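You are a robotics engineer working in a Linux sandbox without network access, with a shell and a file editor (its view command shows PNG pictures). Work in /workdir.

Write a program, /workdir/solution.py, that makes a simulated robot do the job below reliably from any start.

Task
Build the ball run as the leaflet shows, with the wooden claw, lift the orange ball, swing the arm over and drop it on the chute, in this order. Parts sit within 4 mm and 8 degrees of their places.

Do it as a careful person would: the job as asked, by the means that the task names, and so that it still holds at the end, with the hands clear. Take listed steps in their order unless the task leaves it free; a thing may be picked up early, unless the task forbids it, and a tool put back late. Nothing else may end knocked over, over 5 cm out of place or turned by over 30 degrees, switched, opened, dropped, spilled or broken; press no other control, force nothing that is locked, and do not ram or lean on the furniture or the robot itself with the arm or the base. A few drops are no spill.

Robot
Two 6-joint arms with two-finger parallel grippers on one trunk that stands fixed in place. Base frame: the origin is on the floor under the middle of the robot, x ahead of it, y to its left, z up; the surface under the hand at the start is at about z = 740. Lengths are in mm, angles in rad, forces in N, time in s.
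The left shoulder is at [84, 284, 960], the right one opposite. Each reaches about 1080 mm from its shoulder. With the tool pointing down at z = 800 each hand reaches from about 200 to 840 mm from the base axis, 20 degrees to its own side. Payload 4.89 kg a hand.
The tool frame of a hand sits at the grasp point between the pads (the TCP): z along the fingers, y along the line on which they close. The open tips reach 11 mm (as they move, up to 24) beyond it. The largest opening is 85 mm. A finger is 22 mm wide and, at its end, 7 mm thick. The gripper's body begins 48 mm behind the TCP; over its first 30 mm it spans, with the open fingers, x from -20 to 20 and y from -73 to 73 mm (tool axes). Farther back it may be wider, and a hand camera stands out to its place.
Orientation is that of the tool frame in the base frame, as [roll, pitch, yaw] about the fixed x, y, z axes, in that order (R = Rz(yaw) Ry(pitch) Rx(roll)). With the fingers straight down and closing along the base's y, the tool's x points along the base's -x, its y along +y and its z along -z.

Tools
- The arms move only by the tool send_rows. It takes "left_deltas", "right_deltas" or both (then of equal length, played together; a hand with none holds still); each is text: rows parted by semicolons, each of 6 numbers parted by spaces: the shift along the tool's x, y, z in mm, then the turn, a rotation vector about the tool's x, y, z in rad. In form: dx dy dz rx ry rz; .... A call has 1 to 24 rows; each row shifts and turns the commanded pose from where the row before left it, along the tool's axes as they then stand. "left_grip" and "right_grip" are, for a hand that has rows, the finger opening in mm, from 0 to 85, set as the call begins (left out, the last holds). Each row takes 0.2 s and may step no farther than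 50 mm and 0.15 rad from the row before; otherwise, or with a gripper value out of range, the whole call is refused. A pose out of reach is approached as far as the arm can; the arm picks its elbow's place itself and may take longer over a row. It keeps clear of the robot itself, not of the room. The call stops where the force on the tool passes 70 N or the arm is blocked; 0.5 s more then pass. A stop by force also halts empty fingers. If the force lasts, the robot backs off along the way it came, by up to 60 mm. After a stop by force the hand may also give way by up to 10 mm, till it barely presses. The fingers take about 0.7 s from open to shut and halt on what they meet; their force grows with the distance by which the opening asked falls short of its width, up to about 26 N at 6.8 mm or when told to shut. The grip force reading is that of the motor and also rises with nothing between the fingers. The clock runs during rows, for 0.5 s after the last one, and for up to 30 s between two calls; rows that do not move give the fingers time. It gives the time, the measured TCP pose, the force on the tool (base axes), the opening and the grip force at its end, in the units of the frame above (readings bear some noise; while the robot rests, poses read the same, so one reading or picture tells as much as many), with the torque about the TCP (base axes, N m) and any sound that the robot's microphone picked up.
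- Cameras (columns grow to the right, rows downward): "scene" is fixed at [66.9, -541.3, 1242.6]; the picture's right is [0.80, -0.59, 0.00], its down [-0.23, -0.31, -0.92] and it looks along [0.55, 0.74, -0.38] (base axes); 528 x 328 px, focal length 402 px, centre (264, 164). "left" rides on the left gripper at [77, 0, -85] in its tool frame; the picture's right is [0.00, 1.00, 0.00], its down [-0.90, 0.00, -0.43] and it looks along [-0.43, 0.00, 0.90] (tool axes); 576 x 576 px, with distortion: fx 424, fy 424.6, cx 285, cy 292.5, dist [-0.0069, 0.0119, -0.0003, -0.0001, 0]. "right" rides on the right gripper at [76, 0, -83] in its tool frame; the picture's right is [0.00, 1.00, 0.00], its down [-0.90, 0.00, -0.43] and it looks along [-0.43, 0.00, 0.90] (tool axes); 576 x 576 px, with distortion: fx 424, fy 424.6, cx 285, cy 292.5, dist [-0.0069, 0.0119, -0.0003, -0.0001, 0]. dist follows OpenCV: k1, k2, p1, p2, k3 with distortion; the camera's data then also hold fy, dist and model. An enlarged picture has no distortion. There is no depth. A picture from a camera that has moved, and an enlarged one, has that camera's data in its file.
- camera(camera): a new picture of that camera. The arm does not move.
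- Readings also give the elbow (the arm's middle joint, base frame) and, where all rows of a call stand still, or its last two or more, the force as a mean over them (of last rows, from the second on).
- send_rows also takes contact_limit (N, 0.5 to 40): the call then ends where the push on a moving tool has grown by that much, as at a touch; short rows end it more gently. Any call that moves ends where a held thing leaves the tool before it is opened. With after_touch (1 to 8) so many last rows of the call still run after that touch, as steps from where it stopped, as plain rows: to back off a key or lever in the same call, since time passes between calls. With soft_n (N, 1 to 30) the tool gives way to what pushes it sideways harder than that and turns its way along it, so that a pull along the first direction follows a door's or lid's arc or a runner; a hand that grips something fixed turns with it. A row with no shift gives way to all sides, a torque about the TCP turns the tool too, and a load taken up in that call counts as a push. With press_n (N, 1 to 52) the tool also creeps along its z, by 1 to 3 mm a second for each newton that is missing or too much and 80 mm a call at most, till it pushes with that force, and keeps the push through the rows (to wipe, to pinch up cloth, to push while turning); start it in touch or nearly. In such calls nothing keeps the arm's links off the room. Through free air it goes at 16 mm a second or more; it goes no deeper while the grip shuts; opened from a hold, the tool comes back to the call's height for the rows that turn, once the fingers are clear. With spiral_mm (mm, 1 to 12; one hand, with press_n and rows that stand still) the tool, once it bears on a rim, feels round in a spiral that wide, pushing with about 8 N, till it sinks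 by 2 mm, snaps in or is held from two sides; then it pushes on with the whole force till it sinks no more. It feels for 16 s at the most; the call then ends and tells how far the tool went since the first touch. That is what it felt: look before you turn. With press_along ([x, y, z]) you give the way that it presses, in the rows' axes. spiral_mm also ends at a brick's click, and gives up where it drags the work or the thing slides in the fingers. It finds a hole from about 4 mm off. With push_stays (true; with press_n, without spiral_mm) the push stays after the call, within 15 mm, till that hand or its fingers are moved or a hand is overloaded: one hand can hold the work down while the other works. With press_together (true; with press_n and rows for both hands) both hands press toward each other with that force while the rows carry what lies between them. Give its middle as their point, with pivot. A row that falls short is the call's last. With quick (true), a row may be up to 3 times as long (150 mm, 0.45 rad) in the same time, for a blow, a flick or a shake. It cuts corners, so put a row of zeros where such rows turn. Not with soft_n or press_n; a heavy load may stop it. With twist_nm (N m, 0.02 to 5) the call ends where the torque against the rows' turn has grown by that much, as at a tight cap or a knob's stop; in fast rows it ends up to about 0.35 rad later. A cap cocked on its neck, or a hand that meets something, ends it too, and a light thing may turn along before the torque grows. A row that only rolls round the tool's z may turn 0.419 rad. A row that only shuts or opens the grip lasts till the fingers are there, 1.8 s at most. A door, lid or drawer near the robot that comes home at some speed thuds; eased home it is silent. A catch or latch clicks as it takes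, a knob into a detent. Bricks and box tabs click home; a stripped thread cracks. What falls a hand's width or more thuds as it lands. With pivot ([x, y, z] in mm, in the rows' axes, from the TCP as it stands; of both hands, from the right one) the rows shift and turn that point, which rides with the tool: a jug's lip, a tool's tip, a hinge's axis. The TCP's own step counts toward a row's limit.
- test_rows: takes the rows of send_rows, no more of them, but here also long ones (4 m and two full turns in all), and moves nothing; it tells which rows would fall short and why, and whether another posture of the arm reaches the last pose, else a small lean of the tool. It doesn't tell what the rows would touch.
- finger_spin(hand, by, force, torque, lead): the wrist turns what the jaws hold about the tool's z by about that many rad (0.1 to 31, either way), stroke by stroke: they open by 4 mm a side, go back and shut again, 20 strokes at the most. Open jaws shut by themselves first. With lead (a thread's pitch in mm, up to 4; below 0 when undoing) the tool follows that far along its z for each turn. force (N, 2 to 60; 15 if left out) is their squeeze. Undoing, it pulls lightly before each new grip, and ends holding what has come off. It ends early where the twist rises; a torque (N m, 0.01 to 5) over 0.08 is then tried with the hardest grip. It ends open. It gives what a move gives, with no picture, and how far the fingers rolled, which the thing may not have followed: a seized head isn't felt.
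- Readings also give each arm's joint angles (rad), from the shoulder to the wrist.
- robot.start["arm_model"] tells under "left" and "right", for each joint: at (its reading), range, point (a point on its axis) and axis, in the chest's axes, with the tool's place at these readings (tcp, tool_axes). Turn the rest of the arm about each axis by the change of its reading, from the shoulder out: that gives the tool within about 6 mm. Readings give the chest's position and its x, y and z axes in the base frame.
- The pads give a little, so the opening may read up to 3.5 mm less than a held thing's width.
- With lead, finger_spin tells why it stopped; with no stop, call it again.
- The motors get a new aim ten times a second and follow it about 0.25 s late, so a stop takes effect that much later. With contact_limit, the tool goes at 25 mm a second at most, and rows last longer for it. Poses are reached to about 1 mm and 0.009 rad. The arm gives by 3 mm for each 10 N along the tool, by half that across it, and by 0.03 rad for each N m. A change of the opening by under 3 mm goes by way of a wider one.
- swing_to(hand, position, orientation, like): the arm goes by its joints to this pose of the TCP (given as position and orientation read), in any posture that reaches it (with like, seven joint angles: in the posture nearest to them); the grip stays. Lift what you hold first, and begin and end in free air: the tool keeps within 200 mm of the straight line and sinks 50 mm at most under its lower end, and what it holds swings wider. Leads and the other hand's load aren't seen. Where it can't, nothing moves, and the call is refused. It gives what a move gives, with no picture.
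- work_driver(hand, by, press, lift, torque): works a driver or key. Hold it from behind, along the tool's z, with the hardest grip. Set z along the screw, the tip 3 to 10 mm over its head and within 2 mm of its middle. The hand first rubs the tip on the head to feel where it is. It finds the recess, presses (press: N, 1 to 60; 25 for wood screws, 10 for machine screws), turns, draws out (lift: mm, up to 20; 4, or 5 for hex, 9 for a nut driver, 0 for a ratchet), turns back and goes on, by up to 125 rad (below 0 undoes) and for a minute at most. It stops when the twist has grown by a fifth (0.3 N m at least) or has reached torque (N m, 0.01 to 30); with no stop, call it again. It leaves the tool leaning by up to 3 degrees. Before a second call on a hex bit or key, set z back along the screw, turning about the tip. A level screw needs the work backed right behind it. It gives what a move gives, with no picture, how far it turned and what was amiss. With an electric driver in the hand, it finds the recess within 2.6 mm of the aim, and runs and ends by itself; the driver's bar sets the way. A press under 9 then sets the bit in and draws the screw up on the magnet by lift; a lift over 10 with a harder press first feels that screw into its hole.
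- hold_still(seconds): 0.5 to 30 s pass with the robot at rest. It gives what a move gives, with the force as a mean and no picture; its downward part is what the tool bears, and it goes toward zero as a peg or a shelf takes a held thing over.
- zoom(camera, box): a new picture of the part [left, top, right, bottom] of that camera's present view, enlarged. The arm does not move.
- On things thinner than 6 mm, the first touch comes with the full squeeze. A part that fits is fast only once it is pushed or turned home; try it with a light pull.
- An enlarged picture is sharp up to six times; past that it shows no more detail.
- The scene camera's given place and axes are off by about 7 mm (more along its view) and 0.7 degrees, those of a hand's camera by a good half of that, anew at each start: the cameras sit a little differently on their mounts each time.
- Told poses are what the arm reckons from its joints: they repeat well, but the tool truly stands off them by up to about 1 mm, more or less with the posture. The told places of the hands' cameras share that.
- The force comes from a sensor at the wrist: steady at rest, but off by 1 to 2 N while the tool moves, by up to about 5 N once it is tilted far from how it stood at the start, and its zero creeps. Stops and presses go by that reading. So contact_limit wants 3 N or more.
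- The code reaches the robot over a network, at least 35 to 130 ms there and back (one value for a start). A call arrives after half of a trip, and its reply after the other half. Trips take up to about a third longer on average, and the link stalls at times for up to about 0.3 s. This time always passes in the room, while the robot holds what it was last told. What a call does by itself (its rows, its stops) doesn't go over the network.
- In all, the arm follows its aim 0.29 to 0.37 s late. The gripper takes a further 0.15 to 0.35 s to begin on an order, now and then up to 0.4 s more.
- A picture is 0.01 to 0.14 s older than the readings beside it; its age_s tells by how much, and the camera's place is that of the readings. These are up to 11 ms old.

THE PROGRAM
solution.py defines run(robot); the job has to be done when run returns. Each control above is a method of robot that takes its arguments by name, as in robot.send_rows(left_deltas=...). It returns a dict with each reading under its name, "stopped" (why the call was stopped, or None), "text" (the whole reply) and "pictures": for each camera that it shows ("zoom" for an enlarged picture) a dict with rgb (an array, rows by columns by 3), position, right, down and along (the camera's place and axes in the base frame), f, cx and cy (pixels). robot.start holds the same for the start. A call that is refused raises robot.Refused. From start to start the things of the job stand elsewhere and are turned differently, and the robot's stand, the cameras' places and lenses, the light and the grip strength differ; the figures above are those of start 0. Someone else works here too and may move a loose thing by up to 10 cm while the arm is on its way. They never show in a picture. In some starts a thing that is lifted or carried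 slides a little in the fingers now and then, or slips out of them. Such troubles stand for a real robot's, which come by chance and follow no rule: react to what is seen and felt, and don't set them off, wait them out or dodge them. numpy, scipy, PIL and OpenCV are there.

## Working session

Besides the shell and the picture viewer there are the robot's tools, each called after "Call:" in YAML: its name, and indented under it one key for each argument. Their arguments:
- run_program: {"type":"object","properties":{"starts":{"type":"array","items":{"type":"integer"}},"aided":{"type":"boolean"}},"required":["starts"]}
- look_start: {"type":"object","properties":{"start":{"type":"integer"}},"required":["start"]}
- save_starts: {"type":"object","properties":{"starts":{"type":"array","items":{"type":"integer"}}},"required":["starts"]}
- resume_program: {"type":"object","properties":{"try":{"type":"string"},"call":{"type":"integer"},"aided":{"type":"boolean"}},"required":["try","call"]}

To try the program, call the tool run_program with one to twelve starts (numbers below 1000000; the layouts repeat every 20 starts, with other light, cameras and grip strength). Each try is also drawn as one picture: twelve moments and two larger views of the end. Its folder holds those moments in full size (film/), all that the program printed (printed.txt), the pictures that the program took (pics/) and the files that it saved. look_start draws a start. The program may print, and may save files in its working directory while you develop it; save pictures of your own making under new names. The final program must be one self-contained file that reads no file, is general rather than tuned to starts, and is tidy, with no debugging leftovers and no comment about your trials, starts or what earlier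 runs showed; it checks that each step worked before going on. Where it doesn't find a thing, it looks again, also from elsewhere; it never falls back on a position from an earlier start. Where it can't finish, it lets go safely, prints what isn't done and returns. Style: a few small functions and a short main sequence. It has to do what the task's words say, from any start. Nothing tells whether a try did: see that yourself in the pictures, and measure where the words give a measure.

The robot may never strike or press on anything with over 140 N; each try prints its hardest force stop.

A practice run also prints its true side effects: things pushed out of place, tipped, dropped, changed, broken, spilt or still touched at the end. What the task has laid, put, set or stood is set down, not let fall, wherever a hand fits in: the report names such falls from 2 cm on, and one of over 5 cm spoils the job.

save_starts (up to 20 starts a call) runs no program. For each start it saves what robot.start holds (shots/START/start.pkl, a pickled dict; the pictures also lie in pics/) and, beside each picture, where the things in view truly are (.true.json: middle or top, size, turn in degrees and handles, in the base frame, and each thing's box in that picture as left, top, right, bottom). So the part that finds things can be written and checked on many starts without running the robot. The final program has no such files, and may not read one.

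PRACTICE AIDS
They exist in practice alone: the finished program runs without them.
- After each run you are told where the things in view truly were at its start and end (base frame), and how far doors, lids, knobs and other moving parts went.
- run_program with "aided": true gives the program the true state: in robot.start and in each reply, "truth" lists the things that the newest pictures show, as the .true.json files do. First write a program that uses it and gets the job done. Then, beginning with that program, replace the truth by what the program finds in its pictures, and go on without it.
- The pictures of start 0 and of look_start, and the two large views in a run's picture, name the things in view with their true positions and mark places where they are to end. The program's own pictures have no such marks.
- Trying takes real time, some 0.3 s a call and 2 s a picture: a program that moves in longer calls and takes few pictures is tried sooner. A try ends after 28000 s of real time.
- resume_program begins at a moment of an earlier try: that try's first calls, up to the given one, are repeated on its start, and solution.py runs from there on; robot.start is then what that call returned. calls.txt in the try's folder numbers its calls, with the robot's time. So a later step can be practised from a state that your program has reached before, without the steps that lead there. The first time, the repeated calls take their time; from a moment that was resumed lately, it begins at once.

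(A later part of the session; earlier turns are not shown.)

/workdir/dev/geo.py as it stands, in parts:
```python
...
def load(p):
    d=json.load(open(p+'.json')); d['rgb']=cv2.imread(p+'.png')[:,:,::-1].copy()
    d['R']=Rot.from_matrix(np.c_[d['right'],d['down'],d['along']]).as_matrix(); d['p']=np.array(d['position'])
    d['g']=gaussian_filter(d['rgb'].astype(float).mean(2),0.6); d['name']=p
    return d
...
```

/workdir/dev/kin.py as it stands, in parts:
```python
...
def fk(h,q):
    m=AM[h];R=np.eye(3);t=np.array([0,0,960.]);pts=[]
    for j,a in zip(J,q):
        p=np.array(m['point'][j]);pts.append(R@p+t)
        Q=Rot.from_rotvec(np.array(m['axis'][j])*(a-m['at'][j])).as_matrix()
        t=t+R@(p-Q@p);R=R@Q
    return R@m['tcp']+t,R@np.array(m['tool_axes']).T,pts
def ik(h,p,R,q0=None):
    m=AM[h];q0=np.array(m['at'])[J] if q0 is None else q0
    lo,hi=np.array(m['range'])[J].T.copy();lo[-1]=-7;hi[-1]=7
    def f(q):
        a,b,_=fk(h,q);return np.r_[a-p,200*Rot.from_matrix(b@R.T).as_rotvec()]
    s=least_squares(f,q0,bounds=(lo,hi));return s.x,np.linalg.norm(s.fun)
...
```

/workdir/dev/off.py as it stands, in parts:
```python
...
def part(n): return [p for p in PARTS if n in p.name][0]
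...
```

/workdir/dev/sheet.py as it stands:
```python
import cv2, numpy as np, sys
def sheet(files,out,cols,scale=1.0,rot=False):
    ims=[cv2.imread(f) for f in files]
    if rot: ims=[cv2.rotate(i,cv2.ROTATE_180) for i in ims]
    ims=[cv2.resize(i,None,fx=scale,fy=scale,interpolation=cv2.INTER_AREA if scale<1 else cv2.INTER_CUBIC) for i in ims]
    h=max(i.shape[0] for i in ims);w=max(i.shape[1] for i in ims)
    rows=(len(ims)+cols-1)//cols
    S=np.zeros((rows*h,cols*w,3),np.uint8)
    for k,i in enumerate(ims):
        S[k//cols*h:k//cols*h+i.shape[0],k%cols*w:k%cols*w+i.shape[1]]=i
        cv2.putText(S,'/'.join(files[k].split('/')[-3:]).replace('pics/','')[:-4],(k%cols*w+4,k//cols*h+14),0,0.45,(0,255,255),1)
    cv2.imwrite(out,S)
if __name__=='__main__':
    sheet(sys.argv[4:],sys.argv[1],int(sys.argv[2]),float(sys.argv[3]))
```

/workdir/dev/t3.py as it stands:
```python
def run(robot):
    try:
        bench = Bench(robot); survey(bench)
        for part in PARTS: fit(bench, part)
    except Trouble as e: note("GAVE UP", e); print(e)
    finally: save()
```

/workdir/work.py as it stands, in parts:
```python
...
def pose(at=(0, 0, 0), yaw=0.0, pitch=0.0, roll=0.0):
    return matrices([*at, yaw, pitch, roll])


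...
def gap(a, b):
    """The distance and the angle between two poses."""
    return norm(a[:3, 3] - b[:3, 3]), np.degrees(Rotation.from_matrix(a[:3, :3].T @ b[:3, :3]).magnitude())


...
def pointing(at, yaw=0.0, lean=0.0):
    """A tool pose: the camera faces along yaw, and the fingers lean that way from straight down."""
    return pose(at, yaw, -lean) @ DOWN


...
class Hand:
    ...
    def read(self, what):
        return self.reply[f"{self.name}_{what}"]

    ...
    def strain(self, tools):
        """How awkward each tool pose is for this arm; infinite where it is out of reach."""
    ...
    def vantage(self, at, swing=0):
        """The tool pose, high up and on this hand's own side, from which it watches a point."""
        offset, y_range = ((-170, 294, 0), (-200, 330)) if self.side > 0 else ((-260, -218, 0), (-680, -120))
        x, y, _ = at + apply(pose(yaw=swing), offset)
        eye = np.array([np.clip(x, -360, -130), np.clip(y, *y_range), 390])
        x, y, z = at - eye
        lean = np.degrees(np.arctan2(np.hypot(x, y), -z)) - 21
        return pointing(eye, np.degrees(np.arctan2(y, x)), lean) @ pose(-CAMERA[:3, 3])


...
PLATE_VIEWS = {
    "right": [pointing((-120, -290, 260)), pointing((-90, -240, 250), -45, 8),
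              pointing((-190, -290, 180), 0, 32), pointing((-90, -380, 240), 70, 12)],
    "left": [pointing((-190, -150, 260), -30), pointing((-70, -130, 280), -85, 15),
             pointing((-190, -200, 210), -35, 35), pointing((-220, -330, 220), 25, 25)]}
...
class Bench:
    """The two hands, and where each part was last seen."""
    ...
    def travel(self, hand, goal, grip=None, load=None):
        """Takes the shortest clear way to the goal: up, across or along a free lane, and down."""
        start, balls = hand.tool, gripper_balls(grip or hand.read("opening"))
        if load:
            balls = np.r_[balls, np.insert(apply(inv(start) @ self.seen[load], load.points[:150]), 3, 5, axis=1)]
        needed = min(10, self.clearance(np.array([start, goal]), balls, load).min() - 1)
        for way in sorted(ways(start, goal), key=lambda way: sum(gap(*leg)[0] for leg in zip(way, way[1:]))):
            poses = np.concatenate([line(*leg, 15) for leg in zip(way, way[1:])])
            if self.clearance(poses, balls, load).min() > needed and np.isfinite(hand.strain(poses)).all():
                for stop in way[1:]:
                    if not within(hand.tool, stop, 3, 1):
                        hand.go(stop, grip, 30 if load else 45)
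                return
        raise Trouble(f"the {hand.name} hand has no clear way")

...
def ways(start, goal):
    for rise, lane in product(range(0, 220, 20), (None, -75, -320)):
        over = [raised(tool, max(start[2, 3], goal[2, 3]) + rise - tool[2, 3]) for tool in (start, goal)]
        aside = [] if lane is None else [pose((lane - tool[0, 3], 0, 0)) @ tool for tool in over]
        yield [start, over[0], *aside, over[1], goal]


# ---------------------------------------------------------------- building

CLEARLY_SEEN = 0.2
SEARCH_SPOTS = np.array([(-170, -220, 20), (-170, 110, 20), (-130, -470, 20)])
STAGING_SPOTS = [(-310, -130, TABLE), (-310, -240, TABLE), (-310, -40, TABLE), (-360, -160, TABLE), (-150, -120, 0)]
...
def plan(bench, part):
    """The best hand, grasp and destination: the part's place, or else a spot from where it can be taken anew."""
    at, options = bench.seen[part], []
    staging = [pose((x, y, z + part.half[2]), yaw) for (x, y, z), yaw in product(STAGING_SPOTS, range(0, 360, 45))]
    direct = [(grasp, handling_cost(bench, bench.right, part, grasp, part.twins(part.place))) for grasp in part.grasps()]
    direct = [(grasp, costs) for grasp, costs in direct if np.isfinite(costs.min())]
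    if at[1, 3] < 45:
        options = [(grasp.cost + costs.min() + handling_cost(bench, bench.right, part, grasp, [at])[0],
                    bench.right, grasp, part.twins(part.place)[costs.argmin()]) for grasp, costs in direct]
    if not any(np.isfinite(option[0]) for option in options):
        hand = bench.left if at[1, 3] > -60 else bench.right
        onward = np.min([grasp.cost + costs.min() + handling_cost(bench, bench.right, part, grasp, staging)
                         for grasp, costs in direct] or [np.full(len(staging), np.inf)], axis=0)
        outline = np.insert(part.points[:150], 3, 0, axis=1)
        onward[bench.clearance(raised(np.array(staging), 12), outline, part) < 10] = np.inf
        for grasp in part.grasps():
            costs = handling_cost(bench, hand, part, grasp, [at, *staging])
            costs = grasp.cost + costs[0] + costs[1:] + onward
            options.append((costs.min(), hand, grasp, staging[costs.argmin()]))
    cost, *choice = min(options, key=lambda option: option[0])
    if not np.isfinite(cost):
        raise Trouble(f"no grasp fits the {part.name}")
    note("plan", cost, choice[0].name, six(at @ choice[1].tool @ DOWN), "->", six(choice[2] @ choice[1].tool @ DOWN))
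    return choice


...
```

```bash
cd /workdir && python - <<'EOF'
s=open('work.py').read()
s=s.replace("for way in sorted(ways(start, goal), key=lambda way: sum(gap(*leg)[0] for leg in zip(way, way[1:]))):","for way in sorted(ways(start, goal), key=effort):")
s=s.replace('''        yield [start, over[0], *aside, over[1], goal]
''','''        yield [start, over[0], *aside, over[1], goal]


def effort(way):
    """The length of a way, in which height counts threefold."""
    return norm(np.diff(np.array(way)[:, :3, 3], axis=0) * (1, 1, 3), axis=1).sum()
''')
s=s.replace("np.clip(x, -360, -130)","np.clip(x, -360, -170)")
s=s.replace('''        outline = np.insert(part.points[:150], 3, 0, axis=1)
''','''        onward += np.linspace(0, 1, len(staging))
        outline = np.insert(part.points[:150], 3, 0, axis=1)
''')
open('work.py','w').write(s)
EOF
cat work.py dev/log.py dev/t3.py > solution.py
```

```text
(no output)
```

Call:
run_program:
  starts: [21,33,47,0]
  aided: true

```text
start 21: the program ran to its end; ended at 51 s after 30 calls; force stops 0; side effects: none; picture: runs/011_start21/film.png
truly, at the start (base frame, mm): tall trestle middle [680.0, -355.0, 802.0], turned 0.0 degrees; middle trestle middle [680.0, -410.0, 797.0], turned 0.0 degrees; short trestle middle [680.0, -300.0, 793.0], turned 0.0 degrees; long card chute middle [680.0, -173.0, 773.0], turned 87.0 degrees; cloth tape roll middle [565.0, 15.0, 772.0], turned -163.0 degrees; green backstop middle [680.0, -465.0, 803.0], turned 0.0 degrees; wooden claw middle [698.0, 50.0, 910.0], turned to 0.0 degrees (shut 0.0, open 22.0); orange ball middle [665.0, 80.0, 804.0], turned 90.0 degrees; claw finger middle [683.0, 98.0, 910.0], turned to 0.0 degrees (shut 0.0, open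 22.0); arm boom middle [795.0, 80.0, 905.0], turned to 34.8 degrees (shut 0.0, open 35.0)
truly, at the end (base frame, mm): tall trestle middle [680.0, -355.0, 802.0], turned 0.0 degrees; middle trestle middle [680.0, -410.0, 797.0], turned 0.0 degrees; short trestle middle [680.0, -300.0, 793.0], turned 0.0 degrees; long card chute middle [680.0, -173.0, 773.0], turned 87.0 degrees; cloth tape roll middle [565.0, 15.0, 772.0], turned -163.0 degrees; green backstop middle [680.0, -465.0, 803.0], turned 0.0 degrees; wooden claw middle [698.0, 50.0, 910.0], turned to 0.0 degrees (shut 0.0, open 22.0); orange ball middle [665.0, 80.0, 804.0], turned 90.0 degrees; arm deck middle [760.0, -120.0, 765.0], turned -90.0 degrees; course plate middle [835.0, -210.0, 761.0], turned -90.0 degrees; claw finger middle [683.0, 98.0, 910.0], turned to 0.0 degrees (shut 0.0, open 22.0); arm boom middle [795.0, 80.0, 905.0], turned to 34.8 degrees (shut 0.0, open 35.0); arm turret middle [835.0, 80.0, 796.0], turned to 0.0 degrees (shut 0.0, open 90.0)
truly, parts that move: wooden claw turns from 0 (shut) to 22 (open) degrees: 0 at the start, 0 to 0 on the way, 0 at the end; claw finger turns from 0 (shut) to 22 (open) degrees: 0 at the start, 0 to 0 on the way, 0 at the end; arm boom turns from 0 (shut) to 35 (open) degrees: 34.8 at the start, 34.8 to 34.8 on the way, 34.8 at the end; arm turret turns from 0 (shut) to 90 (open) degrees: 0 at the start, 0 to 0 on the way, 0 at the end
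the left hand has no clear way

start 33: the program ran to its end; ended at 553 s after 346 calls; force stops 0; side effects: none; picture: runs/011_start33/film.png
truly, at the start (base frame, mm): tall trestle middle [530.0, -305.0, 802.0], turned 0.0 degrees; middle trestle middle [530.0, -360.0, 797.0], turned 0.0 degrees; short trestle middle [530.0, -250.0, 793.0], turned 0.0 degrees; long card chute middle [436.0, 152.0, 762.0], turned -87.0 degrees; cloth tape roll middle [565.0, 341.0, 776.0], turned -147.0 degrees; green backstop middle [530.0, -415.0, 803.0], turned 0.0 degrees; wooden claw middle [548.0, 99.0, 910.0], turned to 0.0 degrees (shut 0.0, open 22.0); orange ball middle [515.0, 130.0, 804.0], turned 90.0 degrees; claw finger middle [533.0, 148.0, 910.0], turned to 0.0 degrees (shut 0.0, open 22.0); arm boom middle [645.0, 130.0, 905.0], turned to 34.8 degrees (shut 0.0, open 35.0); arm turret middle [685.0, 130.0, 796.0], turned to 0.0 degrees (shut 0.0, open 90.0); arm deck middle [610.0, -70.0, 765.0], turned -90.0 degrees; orange t-shirt middle [862.0, 351.0, 1085.0], its own corners (two of the hem, then the upper outer ends) [[835.0, 393.0, 1051.0], [872.0, 354.0, 1051.0], [838.0, 242.0, 1051.0], [828.0, 320.0, 1051.0]], the middle of its top edge [847.0, 329.0, 1120.0], 16% lying open; purple t-shirt middle [868.0, -400.0, 1085.0], its own corners (two of the hem, then the upper outer ends) [[919.0, -411.0, 1052.0], [913.0, -374.0, 1051.0], [841.0, -341.0, 1051.0], [874.0, -512.0, 1057.0]], the middle of its top edge [819.0, -413.0, 1051.0], 17% lying open; course plate middle [685.0, -160.0, 761.0], turned -90.0 degrees; ball run leaflet middle [884.0, -47.0, 873.0], turned -90.0 degrees
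truly, at the end (base frame, mm): tall trestle middle [684.0, -36.0, 803.0], turned 0.0 degrees; middle trestle middle [685.0, -106.0, 798.0], turned 0.0 degrees; short trestle middle [685.0, -177.0, 793.0], turned 0.0 degrees; long card chute middle [685.0, -113.0, 838.0], turned -90.0 degrees; cloth tape roll middle [685.0, -245.0, 787.0], turned 125.0 degrees; green backstop middle [684.0, -307.0, 804.0], turned 1.0 degrees; wooden claw middle [547.0, 99.0, 908.0], turned to 0.6 degrees (shut 0.0, open 22.0); orange ball middle [515.0, 130.0, 804.0], turned 90.0 degrees; claw finger middle [532.0, 148.0, 907.0], turned to 0.6 degrees (shut 0.0, open 22.0); arm boom middle [644.0, 130.0, 905.0], turned to 33.8 degrees (shut 0.0, open 35.0); arm turret middle [685.0, 130.0, 796.0], turned to 0.0 degrees (shut 0.0, open 90.0); purple t-shirt middle [868.0, -400.0, 1085.0], its own corners (two of the hem, then the upper outer ends) [[919.0, -411.0, 1052.0], [913.0, -374.0, 1051.0], [841.0, -341.0, 1051.0], [874.0, -512.0, 1057.0]], the middle of its top edge [819.0, -413.0, 1051.0], 17% lying open; arm deck middle [610.0, -70.0, 765.0], turned -90.0 degrees; orange t-shirt middle [862.0, 351.0, 1085.0], its own corners (two of the hem, then the upper outer ends) [[835.0, 393.0, 1051.0], [872.0, 354.0, 1051.0], [838.0, 242.0, 1051.0], [828.0, 320.0, 1051.0]], the middle of its top edge [847.0, 329.0, 1120.0], 16% lying open; course plate middle [684.0, -161.0, 761.0], turned -90.0 degrees; ball run leaflet middle [884.0, -47.0, 873.0], turned -90.0 degrees
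truly, parts that move: wooden claw turns from 0 (shut) to 22 (open) degrees: 0 at the start, 0 to 0.6 on the way, 0.6 at the end; claw finger turns from 0 (shut) to 22 (open) degrees: 0 at the start, 0 to 0.6 on the way, 0.6 at the end; arm boom turns from 0 (shut) to 35 (open) degrees: 34.8 at the start, 33.8 to 34.8 on the way, 33.8 at the end; arm turret turns from 0 (shut) to 90 (open) degrees: 0 at the start, 0 to 0 on the way, 0 at the end

start 47: the program ran to its end; ended at 49 s after 30 calls; force stops 0; side effects: none; picture: runs/011_start47/film.png
truly, at the start (base frame, mm): tall trestle middle [730.0, -305.0, 802.0], turned 0.0 degrees; middle trestle middle [730.0, -360.0, 797.0], turned 0.0 degrees; short trestle middle [730.0, -250.0, 793.0], turned 0.0 degrees; long card chute middle [761.0, -40.0, 772.0], turned -96.0 degrees; cloth tape roll middle [696.0, 277.0, 778.0], turned -122.0 degrees; green backstop middle [730.0, -415.0, 803.0], turned 0.0 degrees; wooden claw middle [748.0, 99.0, 910.0], turned to 0.0 degrees (shut 0.0, open 22.0); orange ball middle [715.0, 130.0, 804.0], turned 90.0 degrees; claw finger middle [733.0, 148.0, 910.0], turned to 0.0 degrees (shut 0.0, open 22.0); arm boom middle [845.0, 130.0, 905.0], turned to 34.8 degrees (shut 0.0, open 35.0)
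truly, at the end (base frame, mm): tall trestle middle [730.0, -305.0, 802.0], turned 0.0 degrees; middle trestle middle [730.0, -360.0, 797.0], turned 0.0 degrees; short trestle middle [730.0, -250.0, 793.0], turned 0.0 degrees; long card chute middle [761.0, -40.0, 772.0], turned -96.0 degrees; cloth tape roll middle [696.0, 277.0, 778.0], turned -122.0 degrees; green backstop middle [730.0, -415.0, 803.0], turned 0.0 degrees; wooden claw middle [748.0, 99.0, 910.0], turned to 0.0 degrees (shut 0.0, open 22.0); orange ball middle [715.0, 130.0, 804.0], turned 90.0 degrees; arm deck middle [810.0, -70.0, 765.0], turned -90.0 degrees; course plate middle [885.0, -160.0, 761.0], turned -90.0 degrees; claw finger middle [733.0, 148.0, 910.0], turned to 0.0 degrees (shut 0.0, open 22.0); arm boom middle [845.0, 130.0, 905.0], turned to 34.8 degrees (shut 0.0, open 35.0); arm turret middle [885.0, 130.0, 796.0], turned to 0.0 degrees (shut 0.0, open 90.0)
truly, parts that move: wooden claw turns from 0 (shut) to 22 (open) degrees: 0 at the start, 0 to 0 on the way, 0 at the end; claw finger turns from 0 (shut) to 22 (open) degrees: 0 at the start, 0 to 0 on the way, 0 at the end; arm boom turns from 0 (shut) to 35 (open) degrees: 34.8 at the start, 34.8 to 34.8 on the way, 34.8 at the end; arm turret turns from 0 (shut) to 90 (open) degrees: 0 at the start, 0 to 0 on the way, 0 at the end
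the left hand has no clear way

start 0: the program ran to its end; ended at 348 s after 215 calls; force stops 0; side effects: none; picture: runs/011_start0/film.png
truly, at the start (base frame, mm): tall trestle middle [580.0, -155.0, 802.0], turned 0.0 degrees; middle trestle middle [580.0, -210.0, 797.0], turned 0.0 degrees; short trestle middle [580.0, -100.0, 793.0], turned 0.0 degrees; long card chute middle [545.0, 4.0, 772.0], turned -162.0 degrees; cloth tape roll middle [546.0, 426.0, 778.0], turned 159.0 degrees; green backstop middle [580.0, -265.0, 803.0], turned 0.0 degrees; wooden claw middle [598.0, 249.0, 910.0], turned to 0.0 degrees (shut 0.0, open 22.0); orange ball middle [565.0, 280.0, 804.0], turned 90.0 degrees; claw finger middle [583.0, 298.0, 910.0], turned to 0.0 degrees (shut 0.0, open 22.0); arm boom middle [695.0, 280.0, 905.0], turned to 34.8 degrees (shut 0.0, open 35.0); orange t-shirt middle [912.0, 501.0, 1085.0], its own corners (two of the hem, then the upper outer ends) [[885.0, 543.0, 1051.0], [922.0, 504.0, 1051.0], [888.0, 392.0, 1051.0], [878.0, 470.0, 1051.0]], the middle of its top edge [897.0, 479.0, 1120.0], 16% lying open; arm turret middle [735.0, 280.0, 796.0], turned to 0.0 degrees (shut 0.0, open 90.0); purple t-shirt middle [918.0, -250.0, 1085.0], its own corners (two of the hem, then the upper outer ends) [[969.0, -261.0, 1052.0], [963.0, -224.0, 1051.0], [891.0, -191.0, 1051.0], [924.0, -362.0, 1057.0]], the middle of its top edge [869.0, -263.0, 1051.0], 17% lying open
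truly, at the end (base frame, mm): tall trestle middle [600.0, 108.0, 786.0], turned 5.0 degrees; middle trestle middle [580.0, -210.0, 797.0], turned 0.0 degrees; short trestle middle [580.0, -100.0, 793.0], turned 0.0 degrees; long card chute middle [546.0, 1.0, 771.0], turned -159.0 degrees; cloth tape roll middle [546.0, 426.0, 778.0], turned 159.0 degrees; green backstop middle [580.0, -265.0, 803.0], turned 0.0 degrees; wooden claw middle [598.0, 249.0, 909.0], turned to 0.1 degrees (shut 0.0, open 22.0); orange ball middle [565.0, 280.0, 804.0], turned 90.0 degrees; claw finger middle [582.0, 298.0, 909.0], turned to 0.1 degrees (shut 0.0, open 22.0); arm boom middle [694.0, 280.0, 905.0], turned to 34.6 degrees (shut 0.0, open 35.0); arm turret middle [735.0, 280.0, 796.0], turned to 0.0 degrees (shut 0.0, open 90.0); arm deck middle [660.0, 80.0, 765.0], turned -90.0 degrees; course plate middle [735.0, -10.0, 761.0], turned -90.0 degrees; purple t-shirt middle [918.0, -250.0, 1085.0], its own corners (two of the hem, then the upper outer ends) [[969.0, -261.0, 1052.0], [963.0, -224.0, 1051.0], [891.0, -191.0, 1051.0], [924.0, -362.0, 1057.0]], the middle of its top edge [869.0, -263.0, 1051.0], 17% lying open
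truly, parts that move: wooden claw turns from 0 (shut) to 22 (open) degrees: 0 at the start, 0 to 0.1 on the way, 0.1 at the end; claw finger turns from 0 (shut) to 22 (open) degrees: 0 at the start, 0 to 0.1 on the way, 0.1 at the end; arm boom turns from 0 (shut) to 35 (open) degrees: 34.8 at the start, 34.6 to 34.8 on the way, 34.6 at the end; arm turret turns from 0 (shut) to 90 (open) degrees: 0 at the start, 0 to 0 on the way, 0 at the end
the tall trestle would not go into its place
```

```bash
cd /workdir; cut -c1-190 runs/011_start33/notes.txt | sed 's/  */ /g'; echo; cut -c1-190 runs/011_start0/notes.txt | sed 's/  */ /g' | head -50
```

```text
25 calib right 16 0.11 [-2.73 3.82 2.7 0.15 -0.01 -0.39] [685.5 129.7 753.8 0.1]
46 calib left 16 0.14 [ 1.05 -4.18 -6.3 0.03 0.31 -0.31] [686. 129.8 754.8 -0. ]
57 search chute [-170 -220 20] 0.24 [ -87.9 -265.4 9.2 -94.6 -5.7 39.2]
69 inspect chute 11 0.17 [ -79.8 -251.7 0.2 -90.5 -1. 25.6] TRUE [-249 22 8] y-87 t28
81 search chute [-170 110 20] 0.33 [-248.7 22.4 8. -86.3 1.8 28.1]
93 inspect chute 15 0.38 [-248.9 21.7 8.2 -86.5 1.3 28.1] TRUE [-249 22 8] y-87 t28
103 search tape roll [-170 -220 20] 0.1 [ 7.2 -28.4 22.8 -131.3 -13.4 -15.9]
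116 search tape roll [-170 110 20] 0.37 [-121. 211.4 22. 120. 13.5 8.3]
126 inspect tape roll 21 0.32 [-120.8 211.4 23. 120.1 13.3 8.5] TRUE [-120 211 22] y-147 t16
140 inspect tall trestle 23 0.41 [-155.4 -434.2 48.9 -0.1 -0.2 0.1] TRUE [-155 -435 48] y0 t0
140 plan 0.45 right [-158.5 -434.3 82.7 -0.1 -22.2 0.1] -> [ -3. -165. 83. 0. -22. 0.]
149 before 25 0.45 [-154.9 -434.7 48.9 0.2 -0.3 -0.2] TRUE [-155 -435 48] y0 t0
156 grip 6.0 TRUE [-155 -434 49] y-1 t0
169 held 27 0.44 [ 0.3 -165.6 74.3 -0.5 0.3 -0.4] was [ 0.7 -165.1 75.4 -0.3 0.2 -0.1] TRUE [ 0 -165 75] y-1 t1
176 . right [ -3. -164.8 92. ] 6.0 the force on the tool changed by as much as was asked; the c 
176 touch [ 2.7 -0.1 7.2 -0. 0.1 0.1] TRUE [ 0 -165 58] y0 t0
181 . right [ -4.3 -166.1 83.4] 6.0 it sank and bears again, or is held from two sides; the comm {'the right tool went since the first touch': [-1.1, -1.5, -8.5]}
181 spiral [-1.46 -1.44 -0.88] TRUE [ -1 -166 49] y0 t0
192 inspect tall trestle 29 0.49 [ -1.3 -165.5 49.3 -0.2 -0.2 -0.1] TRUE [ -1 -166 49] y0 t0
202 inspect middle trestle 31 0.43 [-155.6 -489.3 43.7 -0.1 -0. 0.3] TRUE [-155 -490 43] y0 t0
202 plan 0.86 right [-158.6 -489.4 72.5 -0.2 -22. 0.3] -> [ -3. -235. 73. 0. -22. 0.]
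211 before 33 0.47 [-154.9 -490. 43.1 0.3 -0.2 -0.1] TRUE [-155 -490 43] y0 t0
218 grip 6.0 TRUE [-155 -490 43] y0 t0
231 held 35 0.39 [ 0.7 -235.5 70.1 -0.3 -0.3 -0.6] was [ 0.5 -234.4 71.2 -0.1 -0.2 -0. ] TRUE [ 1 -235 70] y0 t0
237 . right [ -3.1 -234.6 81.9] 6.0 the force on the tool changed by as much as was asked; the c 
237 touch [ 2.9 0.2 7.3 0.1 -0. 0.1] TRUE [ 0 -235 52] y0 t0
242 . right [ -3.6 -236. 73.1] 6.0 it sank and bears again, or is held from two sides; the comm {'the right tool went since the first touch': [-0.3, -1.4, -8.6]}
242 spiral [-0.53 -1.22 -0.97] TRUE [ -1 -236 44] y0 t0
252 inspect middle trestle 37 0.5 [ -0.9 -235.4 44.3 0.3 -0.1 -0.2] TRUE [ -1 -236 44] y0 t0
261 inspect short trestle 39 0.44 [-155.5 -379.4 39.2 0.1 -0.2 0.1] TRUE [-155 -380 39] y0 t0
261 plan 0.45 right [-158.6 -379.4 62.9 0.1 -22.2 0.1] -> [ -3. -305. 63. 0. -22. 0.]
271 before 41 0.46 [-155. -379.9 38.8 -0. -0.3 -0.3] TRUE [-155 -380 39] y0 t0
277 grip 6.0 TRUE [-155 -380 39] y1 t0
286 held 43 0.4 [ 1.6 -305.6 65. 0.6 -0.1 -0.4] was [ 0.4 -305.1 66. 0.2 -0.1 0.1] TRUE [ 1 -305 65] y1 t0
293 . right [ -4.9 -304.5 71.9] 6.0 the force on the tool changed by as much as was asked; the c 
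293 touch [ 2.7 0.3 7.5 0. -0.3 0.1] TRUE [ -1 -304 48] y0 t0
299 . right [ -4.6 -307.3 62.8] 6.0 it sank and bears again, or is held from two sides; the comm {'the right tool went since the first touch': [0.3, -2.5, -9.0]}
299 spiral [ 0.04 -2.54 -1.11] TRUE [ -1 -307 39] y0 t1
310 inspect short trestle 45 0.51 [ -0.3 -305.8 39.4 -0.1 -0.2 0.1] TRUE [ -1 -306 39] y0 t0
322 inspect tape roll 47 0.34 [-120.4 211.2 23.1 120.2 13.4 8.4] TRUE [-120 211 22] y-147 t16
322 plan 0.21 left [-130.7 256.2 29.2 13.6 4.5 -15.1] -> [-298.9 -88.5 28. -15. 0. 0. ]
336 before 49 0.24 [-120.6 211.6 22.7 119.9 13.1 8.1] TRUE [-120 211 22] y-147 t16
343 grip 11.2 TRUE [-119 211 22] y-146 t16
361 held 51 0.27 [-309.1 -128.7 31.8 90. 0.5 -0.7] was [-310.5 -129.6 33.4 89.9 0.3 -0. ] TRUE [-309 -129 32] y-174 t1
366 . left [-299.8 -90.2 29. ] 11.2 the force on the tool changed by as much as was asked; the c 
366 touch [ 0.5 -0.4 -0.8 0. -0.1 -0. ] TRUE [-310 -131 10] y-174 t0
378 inspect tape roll 53 0.35 [-309.7 -130.8 10.9 90.6 0.2 0.5] TRUE [-310 -131 10] y-174 t0
378 plan 0.05 right [-297.9 -172.1 29. 15.6 0.6 -0.1] -> [ -30.4 -405.4 51. -45. 0. 0. ]
389 before 55 0.28 [-309.7 -130.8 10.6 90.2 0.2 0.4] TRUE [-310 -131 10] y-174 t0
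396 grip 10.8 TRUE [-309 -132 10] y-175 t0
413 held 57 0.22 [ 0.2 -376.1 54.7 29.8 0.2 -0.4] was [ -0.1 -375. 56.3 29.8 -0.3 0. ] TRUE [ 0 -376 55] y124 t1
418 . right [ -30.5 -404.7 51.7] 10.8 the force on the tool changed by as much as was asked; the c 
418 touch [ 0. -0.1 -0.1 0.3 0. -0.1] TRUE [ 0 -375 33] y125 t0
431 inspect tape roll 59 0.36 [ -0.5 -374.9 33.2 30.6 0.3 -0.4] TRUE [ 0 -375 33] y125 t0
440 inspect backstop 61 0.37 [-155.1 -544. 49.8 -0.4 -0.1 0.4] TRUE [-155 -545 49] y0 t0
440 plan 0.44 right [-158.1 -544.2 96. -0.5 -22.1 0.4] -> [ -3. -436. 96. 0. -22. 0.]
449 before 63 0.49 [-154.5 -545.3 49.1 -0.4 0. -0.2] TRUE [-155 -545 49] y0 t0
456 grip 6.0 TRUE [-155 -544 49] y0 t0
465 held 65 0.33 [ 0.7 -436. 82.6 0.4 -0.4 -0.2] was [ 0.5 -435.8 77.3 0. -0.2 0.2] TRUE [ 0 -436 77] y0 t0
474 touch [-1. -0.1 -2.8 0. 0.1 0.2] TRUE [ -1 -436 58] y0 t1
485 inspect backstop 67 0.43 [ -0.5 -436.4 49.9 0.4 -0. 0.2] TRUE [ -1 -437 50] y1 t0
498 inspect chute 69 0.45 [-249.2 22.1 8.8 -86.5 1.3 28. ] TRUE [-249 22 8] y-87 t28
498 plan 1.45 right [-237.7 0.1 39.2 93.5 -1.3 -28. ] -> [ 23.5 -267.6 102.6 90. -8.1 0. ]
509 before 71 0.29 [-249.2 22.5 9.3 -86.3 1.3 28.4] TRUE [-249 22 8] y-87 t28
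515 grip 2.8 TRUE [-249 22 8] y-87 t28
535 held 73 0.29 [ 0.4 -243.4 112.7 -90.4 7.9 -0.2] was [ 0.2 -243.9 114. -90.2 8.3 0.2] TRUE [ 1 -243 113] y-90 t8
542 . right [ 23.4 -269.1 104.4] 2.8 the force on the tool changed by as much as was asked; the c 
542 touch [-0.6 -0.4 0.5 -0.4 -0.2 -0.1] TRUE [ 1 -243 84] y-90 t8
553 inspect chute 75 0.45 [ 0.1 -243.1 83.5 -89.8 8. 0.5] TRUE [ 0 -243 84] y-90 t8

25 calib right 17 3.57 [ 0.75 -4.41 -10.98 0.18 0.18 -0.09] [737.2 280.2 754.2 -0.5]
46 calib left 16 0.33 [-3.59 -0.42 5.67 -0.12 -0.17 -0.4 ] [735. 279.6 755.2 -0. ]
58 search chute [-170 -220 20] 0.32 [-189.5 -277.3 16. -161.5 4.2 -12. ]
70 inspect chute 11 0.42 [-189.2 -276.8 16.9 -161.5 4.3 -12.4] TRUE [-190 -276 18] y-162 t13
76 search tape roll [-170 -220 20] 0.1 [ -5.4 -393.5 35. -48.4 15.3 -27.7]
88 search tape roll [-170 110 20] 0.32 [-189.9 146.1 22.6 -95.8 0.5 -0.5]
98 inspect tape roll 17 0.19 [-191.8 146. 22.9 -95.8 -0.2 -0.3] TRUE [-189 146 24] y159 t0
112 search tape roll [-130 -470 20] 0.1 [ 58.1 -501.6 29.5 -58.5 -2.8 -22.6]
124 search tape roll [-170 -220 20] 0.25 [ -6.8 -159.6 59.1 -120.2 -27.7 140.9]
143 inspect tape roll 23 0.15 [ 1.3 -152.1 66.2 -121.8 -27. 144.1] TRUE [-189 146 24] y159 t0
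153 search tape roll [-170 110 20] 0.3 [-190.1 145.9 23.2 -72.2 0.4 -179.4]
169 inspect tape roll 27 0.2 [-191.9 146.5 23. -71.7 0.1 179.8] TRUE [-189 146 24] y159 t0
183 inspect tall trestle 29 0.4 [-153.9 -435.9 47.9 -0. 0.4 0. ] TRUE [-155 -435 48] y0 t0
183 plan 0.45 right [-156.6 -436. 81.7 -0. -21.6 0. ] -> [ -3. -165. 83. 0. -22. 0.]
193 before 31 0.43 [-154.6 -435.4 48.1 0.5 0. 0.5] TRUE [-155 -435 48] y0 t0
199 grip 5.9 TRUE [-155 -434 49] y-1 t1
210 . right [ -75.4 -228.5 128.9] 0.0 the held thing left the tool; the commanded pose is now the 
215 TROUBLE the right hand stopped in row 12 (right hand): the held thing left the tool; the commanded pose is now the measured one TRUE [ -88 -301 24] y25 t70
225 inspect tall trestle 33 0.13 [-172.5 -430.6 77. 0.8 1.9 35.8] TRUE [ -88 -301 24] y25 t70
232 search tall trestle [-153.34 -435.84 20. ] 0.28 [ -86.9 -301.5 23.3 -154.7 4.8 70.3]
246 inspect tall trestle 37 0.41 [ -87.1 -301.9 23.9 -155.1 4.4 70. ] TRUE [ -88 -301 24] y25 t70
246 plan 8.16 right [ -89. -301.4 43.9 -65.1 0. 4.4] -> [ -0. -183.4 57.2 -90. 70. 0. ]
260 before 39 0.47 [ -88. -300.5 25.3 -155.2 3.8 69.5] TRUE [ -88 -301 24] y25 t70
267 grip 65.1 TRUE [ -88 -301 24] y24 t70
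279 . right [ -68.6 -175.6 150.6] 65.1 the arm was blocked (forearm on something outside); the comm {'the right forearm leant on something, up to 102 N': '', 'hardest press of base, trunk
284 . right [ -61.9 -174.8 152.9] 65.1 the arm was blocked (forearm on something outside); the comm {'the right forearm leant on something, up to 80 N': '', 'hardest press of base, trunk 
285 . right [ -62. -174.7 153. ] 78.1 {'hardest press of base, trunk or arm so far': '100 N', 'stops so far': 2}
287 . right [ -63.5 -240.9 176.5] 78.1 {'hardest press of base, trunk or arm so far': '100 N', 'stops so far': 2}
287 TROUBLE the right hand stopped in row 20 (right hand): the arm was blocked (forearm on something outside); the commanded pose is now the measured one TRUE [-135 -172 32] y5 t87
289 . right [ -63.4 -240.6 344.5] 84.9 {'hardest press of base, trunk or arm so far': '100 N', 'stops so far': 2}
299 . right [-266.4 -452.7 343.9] 84.9 {'hardest press of base, trunk or arm so far': '100 N', 'stops so far': 2}
301 . left [-205.1 -98. 344.7] 85.2 {'hardest press of base, trunk or arm so far': '100 N', 'stops so far': 2}
304 inspect tall trestle 41 0.23 [ -80. -294.5 46.5 -140.5 -44.8 -120.2] TRUE [-135 -172 32] y5 t87
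304 TROUBLE no grasp fits the tall trestle TRUE [-135 -172 32] y5 t87
308 . left [-197.6 -91.3 345.2] 85.2 {'hardest press of base, trunk or arm so far': '100 N', 'stops so far': 2}
308 . right [-260.5 -445.8 343.9] 84.9 {'hardest press of base, trunk or arm so far': '100 N', 'stops so far': 2}
311 inspect tall trestle 43 0.22 [ -67.2 -311.7 22. -138.6 -45.2 57.9] TRUE [-135 -172 32] y5 t87
311 TROUBLE no grasp fits the tall trestle TRUE [-135 -172 32] y5 t87
315 . right [-248.3 -463.4 344. ] 84.9 {'hardest press of base, trunk or arm so far': '100 N', 'stops so far': 2}
316 . right [-248.8 -463.4 340.4] 84.9 {'hardest press of base, trunk or arm so far': '100 N', 'stops so far': 2}
316 . left [-186.1 -106.9 344.3] 85.2 {'hardest press of base, trunk or arm so far': '100 N', 'stops so far': 2}
317 . left [-185.4 -105.8 340.8] 85.2 {'hardest press of base, trunk or arm so far': '100 N', 'stops so far': 2}
320 inspect tall trestle 45 0.25 [ -58.5 -311.3 10.8 -144.7 -48.1 62.1] TRUE [-135 -172 32] y5 t87
320 TROUBLE no grasp fits the tall trestle TRUE [-135 -172 32] y5 t87
323 . right [-240.4 -464.2 340.6] 84.9 {'hardest press of base, trunk or arm so far': '100 N', 'stops so far': 2}
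324 . left [-177.2 -105.5 340.3] 85.2 {'hardest press of base, trunk or arm so far': '100 N', 'stops so far': 2}
327 inspect tall trestle 47 0.23 [ -53.8 -317.4 4.8 -163.8 -54.7 -103.4] TRUE [-135 -172 32] y5 t87
327 TROUBLE no grasp fits the tall trestle TRUE [-135 -172 32] y5 t87
330 . right [-236. -470.2 341. ] 84.9 {'hardest press of base, trunk or arm so far': '100 N', 'stops so far': 2}
331 . left [-173.8 -111.2 340.8] 85.2 {'hardest press of base, trunk or arm so far': '100 N', 'stops so far': 2}
```

```bash
cd /workdir && ls runs/011_start0/film; grep -n -B3 -A3 "279\.\|278\." runs/011_start0/calls.txt | cut -c1-200 | head -20; cat > /tmp/p4.py <<'EOF'
import sys,time,json; sys.path.insert(0,'/workdir/dev')
from off import *
import kin
b=Bench(types.SimpleNamespace(start=pickle.load(open('/workdir/shots/0/start.pkl','rb'))))
for O in [(835,80,754),(885,130,754)]:
  for h in b.hands:
    h.frame=pose(O); print(h.name,h.strain(np.array(PLATE_VIEWS[h.name])))
O=np.array([735,280,754.])
for at,yaw,lean in [((-89,-301,44),-65,0),((-69,-175,150),-80,-45),((-69,-175,150),-90,-70),((0,-183,57),-90,-70)]:
    T=pointing(O+at,yaw,lean); q,e=kin.ik('right',T[:3,3],T[:3,:3]); print(q,round(e,1),*[(p-O).round() for p in kin.fk('right',q)[2][2:]])
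EOF
python /tmp/p4.py
```

```text
00_0s.png
01_19s.png
02_37s.png
03_65s.png
04_87s.png
05_104s.png
06_124s.png
07_166s.png
08_198s.png
09_254s.png
10_299s.png
11_348s.png
163-163 271.5 s send_rows
164-164 273.0 s send_rows
165-165 273.9 s send_rows
166:166 279.4 s send_rows
167-167 283.5 s send_rows
168-168 285.2 s send_rows
169-169 287.1 s send_rows
left [0.009 0.522 0.597 0.513]
right [0.    0.135 0.467 0.339]
left [0.009 0.522 0.597 0.459]
right [0.    0.155 0.467 0.287]
[0.408 0.73  1.488 2.218 1.571 1.542] 0.0 [-417. -581.  523.] [-131. -457.  286.] [-181. -341.  286.] [ -89. -301.  186.]
[0.326 0.745 1.398 2.293 0.797 1.784] 0.0 [-404. -601.  519.] [ -92. -496.  306.] [-133. -375.  306.] [ -52. -274.  250.]
[0.257 0.882 1.563 3.054 0.43  2.225] 0.0 [-360. -610.  476.] [-116. -546.  176.] [-148. -423.  176.] [ -69. -308.  199.]
[0.222 1.128 1.313 2.985 0.411 2.154] 0.0 [-302. -609.  388.] [ -56. -553.   88.] [ -84. -429.   88.] [  -0. -316.  106.]
```

View /workdir/runs/011_start0/film.png

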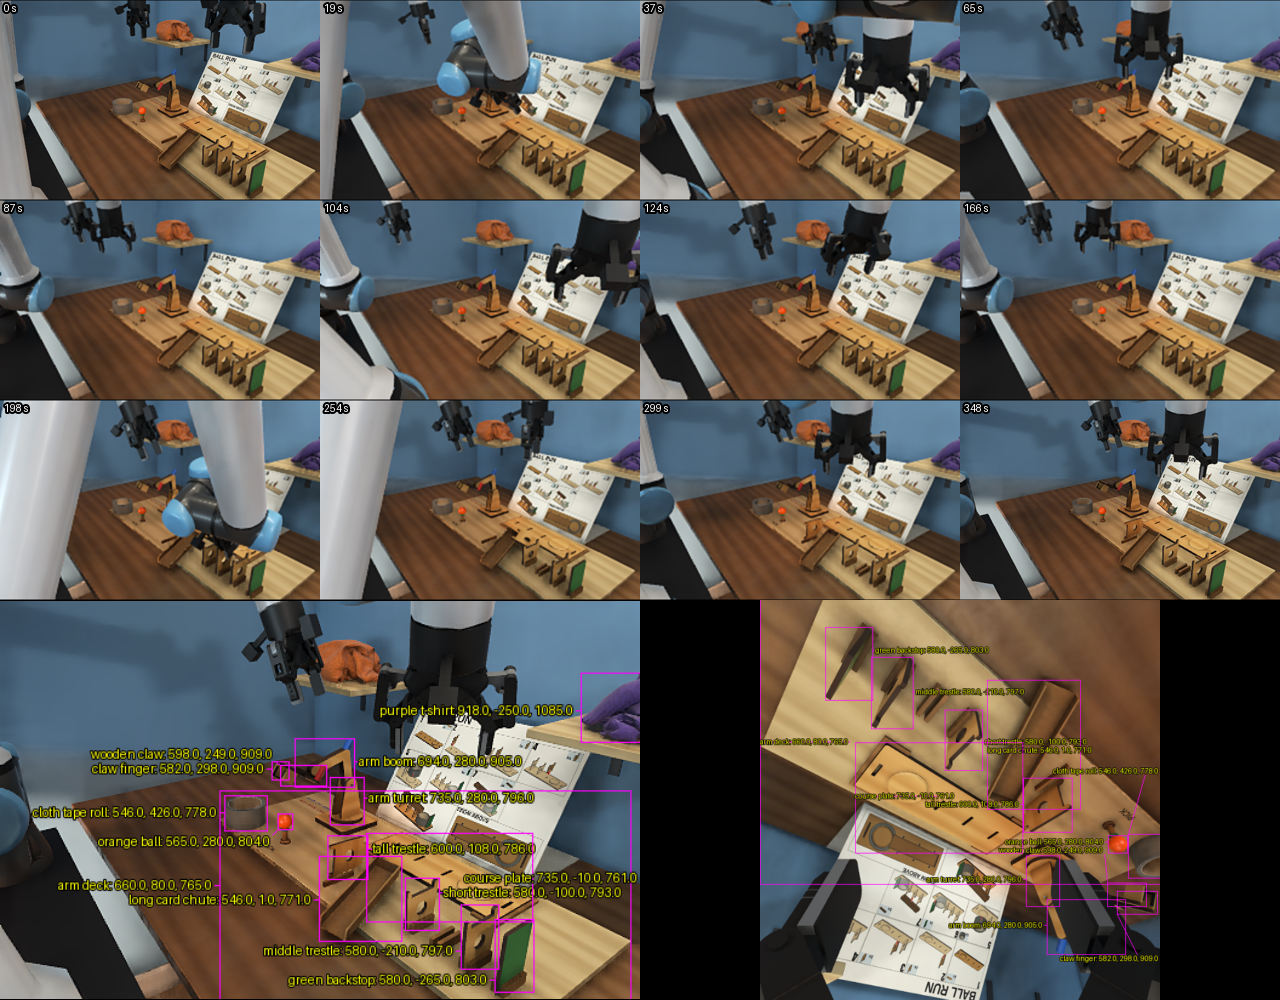

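```bash
cd /workdir && cat > solution.py <<'EOF'
def run(robot):
    print(robot.start["right_joint angles"], robot.start["right_elbow"], robot.start["right_position"], robot.start["right_orientation"], robot.start["stopped"])
    robot.camera(camera="scene"); robot.camera(camera="left")
EOF
```

```text
(no output)
```

Call:
resume_program:
  try: "011_start0"
  call: 166

```text
start 0: the program ran to its end; ended at 280 s after 2 calls; force stops 0; side effects: pp tall is still touched; picture: runs/012_start0/film.png
truly, at the start (base frame, mm): tall trestle middle [580.0, -155.0, 802.0], turned 0.0 degrees; middle trestle middle [580.0, -210.0, 797.0], turned 0.0 degrees; short trestle middle [580.0, -100.0, 793.0], turned 0.0 degrees; long card chute middle [545.0, 4.0, 772.0], turned -162.0 degrees; cloth tape roll middle [546.0, 426.0, 778.0], turned 159.0 degrees; green backstop middle [580.0, -265.0, 803.0], turned 0.0 degrees; wooden claw middle [598.0, 249.0, 910.0], turned to 0.0 degrees (shut 0.0, open 22.0); orange ball middle [565.0, 280.0, 804.0], turned 90.0 degrees; claw finger middle [583.0, 298.0, 910.0], turned to 0.0 degrees (shut 0.0, open 22.0); arm boom middle [695.0, 280.0, 905.0], turned to 34.8 degrees (shut 0.0, open 35.0); orange t-shirt middle [912.0, 501.0, 1085.0], its own corners (two of the hem, then the upper outer ends) [[885.0, 543.0, 1051.0], [922.0, 504.0, 1051.0], [888.0, 392.0, 1051.0], [878.0, 470.0, 1051.0]], the middle of its top edge [897.0, 479.0, 1120.0], 16% lying open; arm turret middle [735.0, 280.0, 796.0], turned to 0.0 degrees (shut 0.0, open 90.0); purple t-shirt middle [918.0, -250.0, 1085.0], its own corners (two of the hem, then the upper outer ends) [[969.0, -261.0, 1052.0], [963.0, -224.0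, 1051.0], [891.0, -191.0, 1051.0], [924.0, -362.0, 1057.0]], the middle of its top edge [869.0, -263.0, 1051.0], 17% lying open
truly, at the end (base frame, mm): tall trestle middle [668.0, 115.0, 899.0], turned -1.0 degrees; middle trestle middle [580.0, -210.0, 797.0], turned 0.0 degrees; short trestle middle [580.0, -100.0, 793.0], turned 0.0 degrees; long card chute middle [546.0, 1.0, 771.0], turned -159.0 degrees; cloth tape roll middle [546.0, 426.0, 778.0], turned 159.0 degrees; green backstop middle [580.0, -265.0, 803.0], turned 0.0 degrees; wooden claw middle [598.0, 249.0, 910.0], turned to 0.1 degrees (shut 0.0, open 22.0); orange ball middle [565.0, 280.0, 804.0], turned 90.0 degrees; arm deck middle [660.0, 80.0, 765.0], turned -90.0 degrees; arm boom middle [694.0, 280.0, 905.0], turned to 34.7 degrees (shut 0.0, open 35.0); claw finger middle [583.0, 298.0, 909.0], turned to 0.1 degrees (shut 0.0, open 22.0); course plate middle [735.0, -10.0, 761.0], turned -90.0 degrees; arm turret middle [735.0, 280.0, 796.0], turned to 0.0 degrees (shut 0.0, open 90.0); ball run leaflet middle [935.0, 80.0, 873.0], turned -90.0 degrees
truly, parts that move: wooden claw turns from 0 (shut) to 22 (open) degrees: 0 at the start, 0 to 0.1 on the way, 0.1 at the end; claw finger turns from 0 (shut) to 22 (open) degrees: 0 at the start, 0 to 0.1 on the way, 0.1 at the end; arm boom turns from 0 (shut) to 35 (open) degrees: 34.8 at the start, 34.7 to 34.8 on the way, 34.7 at the end; arm turret turns from 0 (shut) to 90 (open) degrees: 0 at the start, 0 to 0 on the way, 0 at the end
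[0.258, 0.883, 0.0, 1.564, 3.087, 0.443, 2.224] [375.9, -329.0, 1229.9] [667.2, 105.3, 904.7] [3.044, -1.218, 1.656] stopped in row 20 (right hand): the arm was blocked (forearm on something outside); the commanded pose is now the measured one
```

```bash
cd /workdir; ls runs/012_start0/pics; python dev/sheet.py /tmp/a.png 2 1.4 $(ls runs/012_start0/pics/*_scene.png | tail -1) $(ls runs/012_start0/pics/*_left.png | tail -1)
```

```text
198_scene.json
198_scene.png
199_left.json
199_left.png
```

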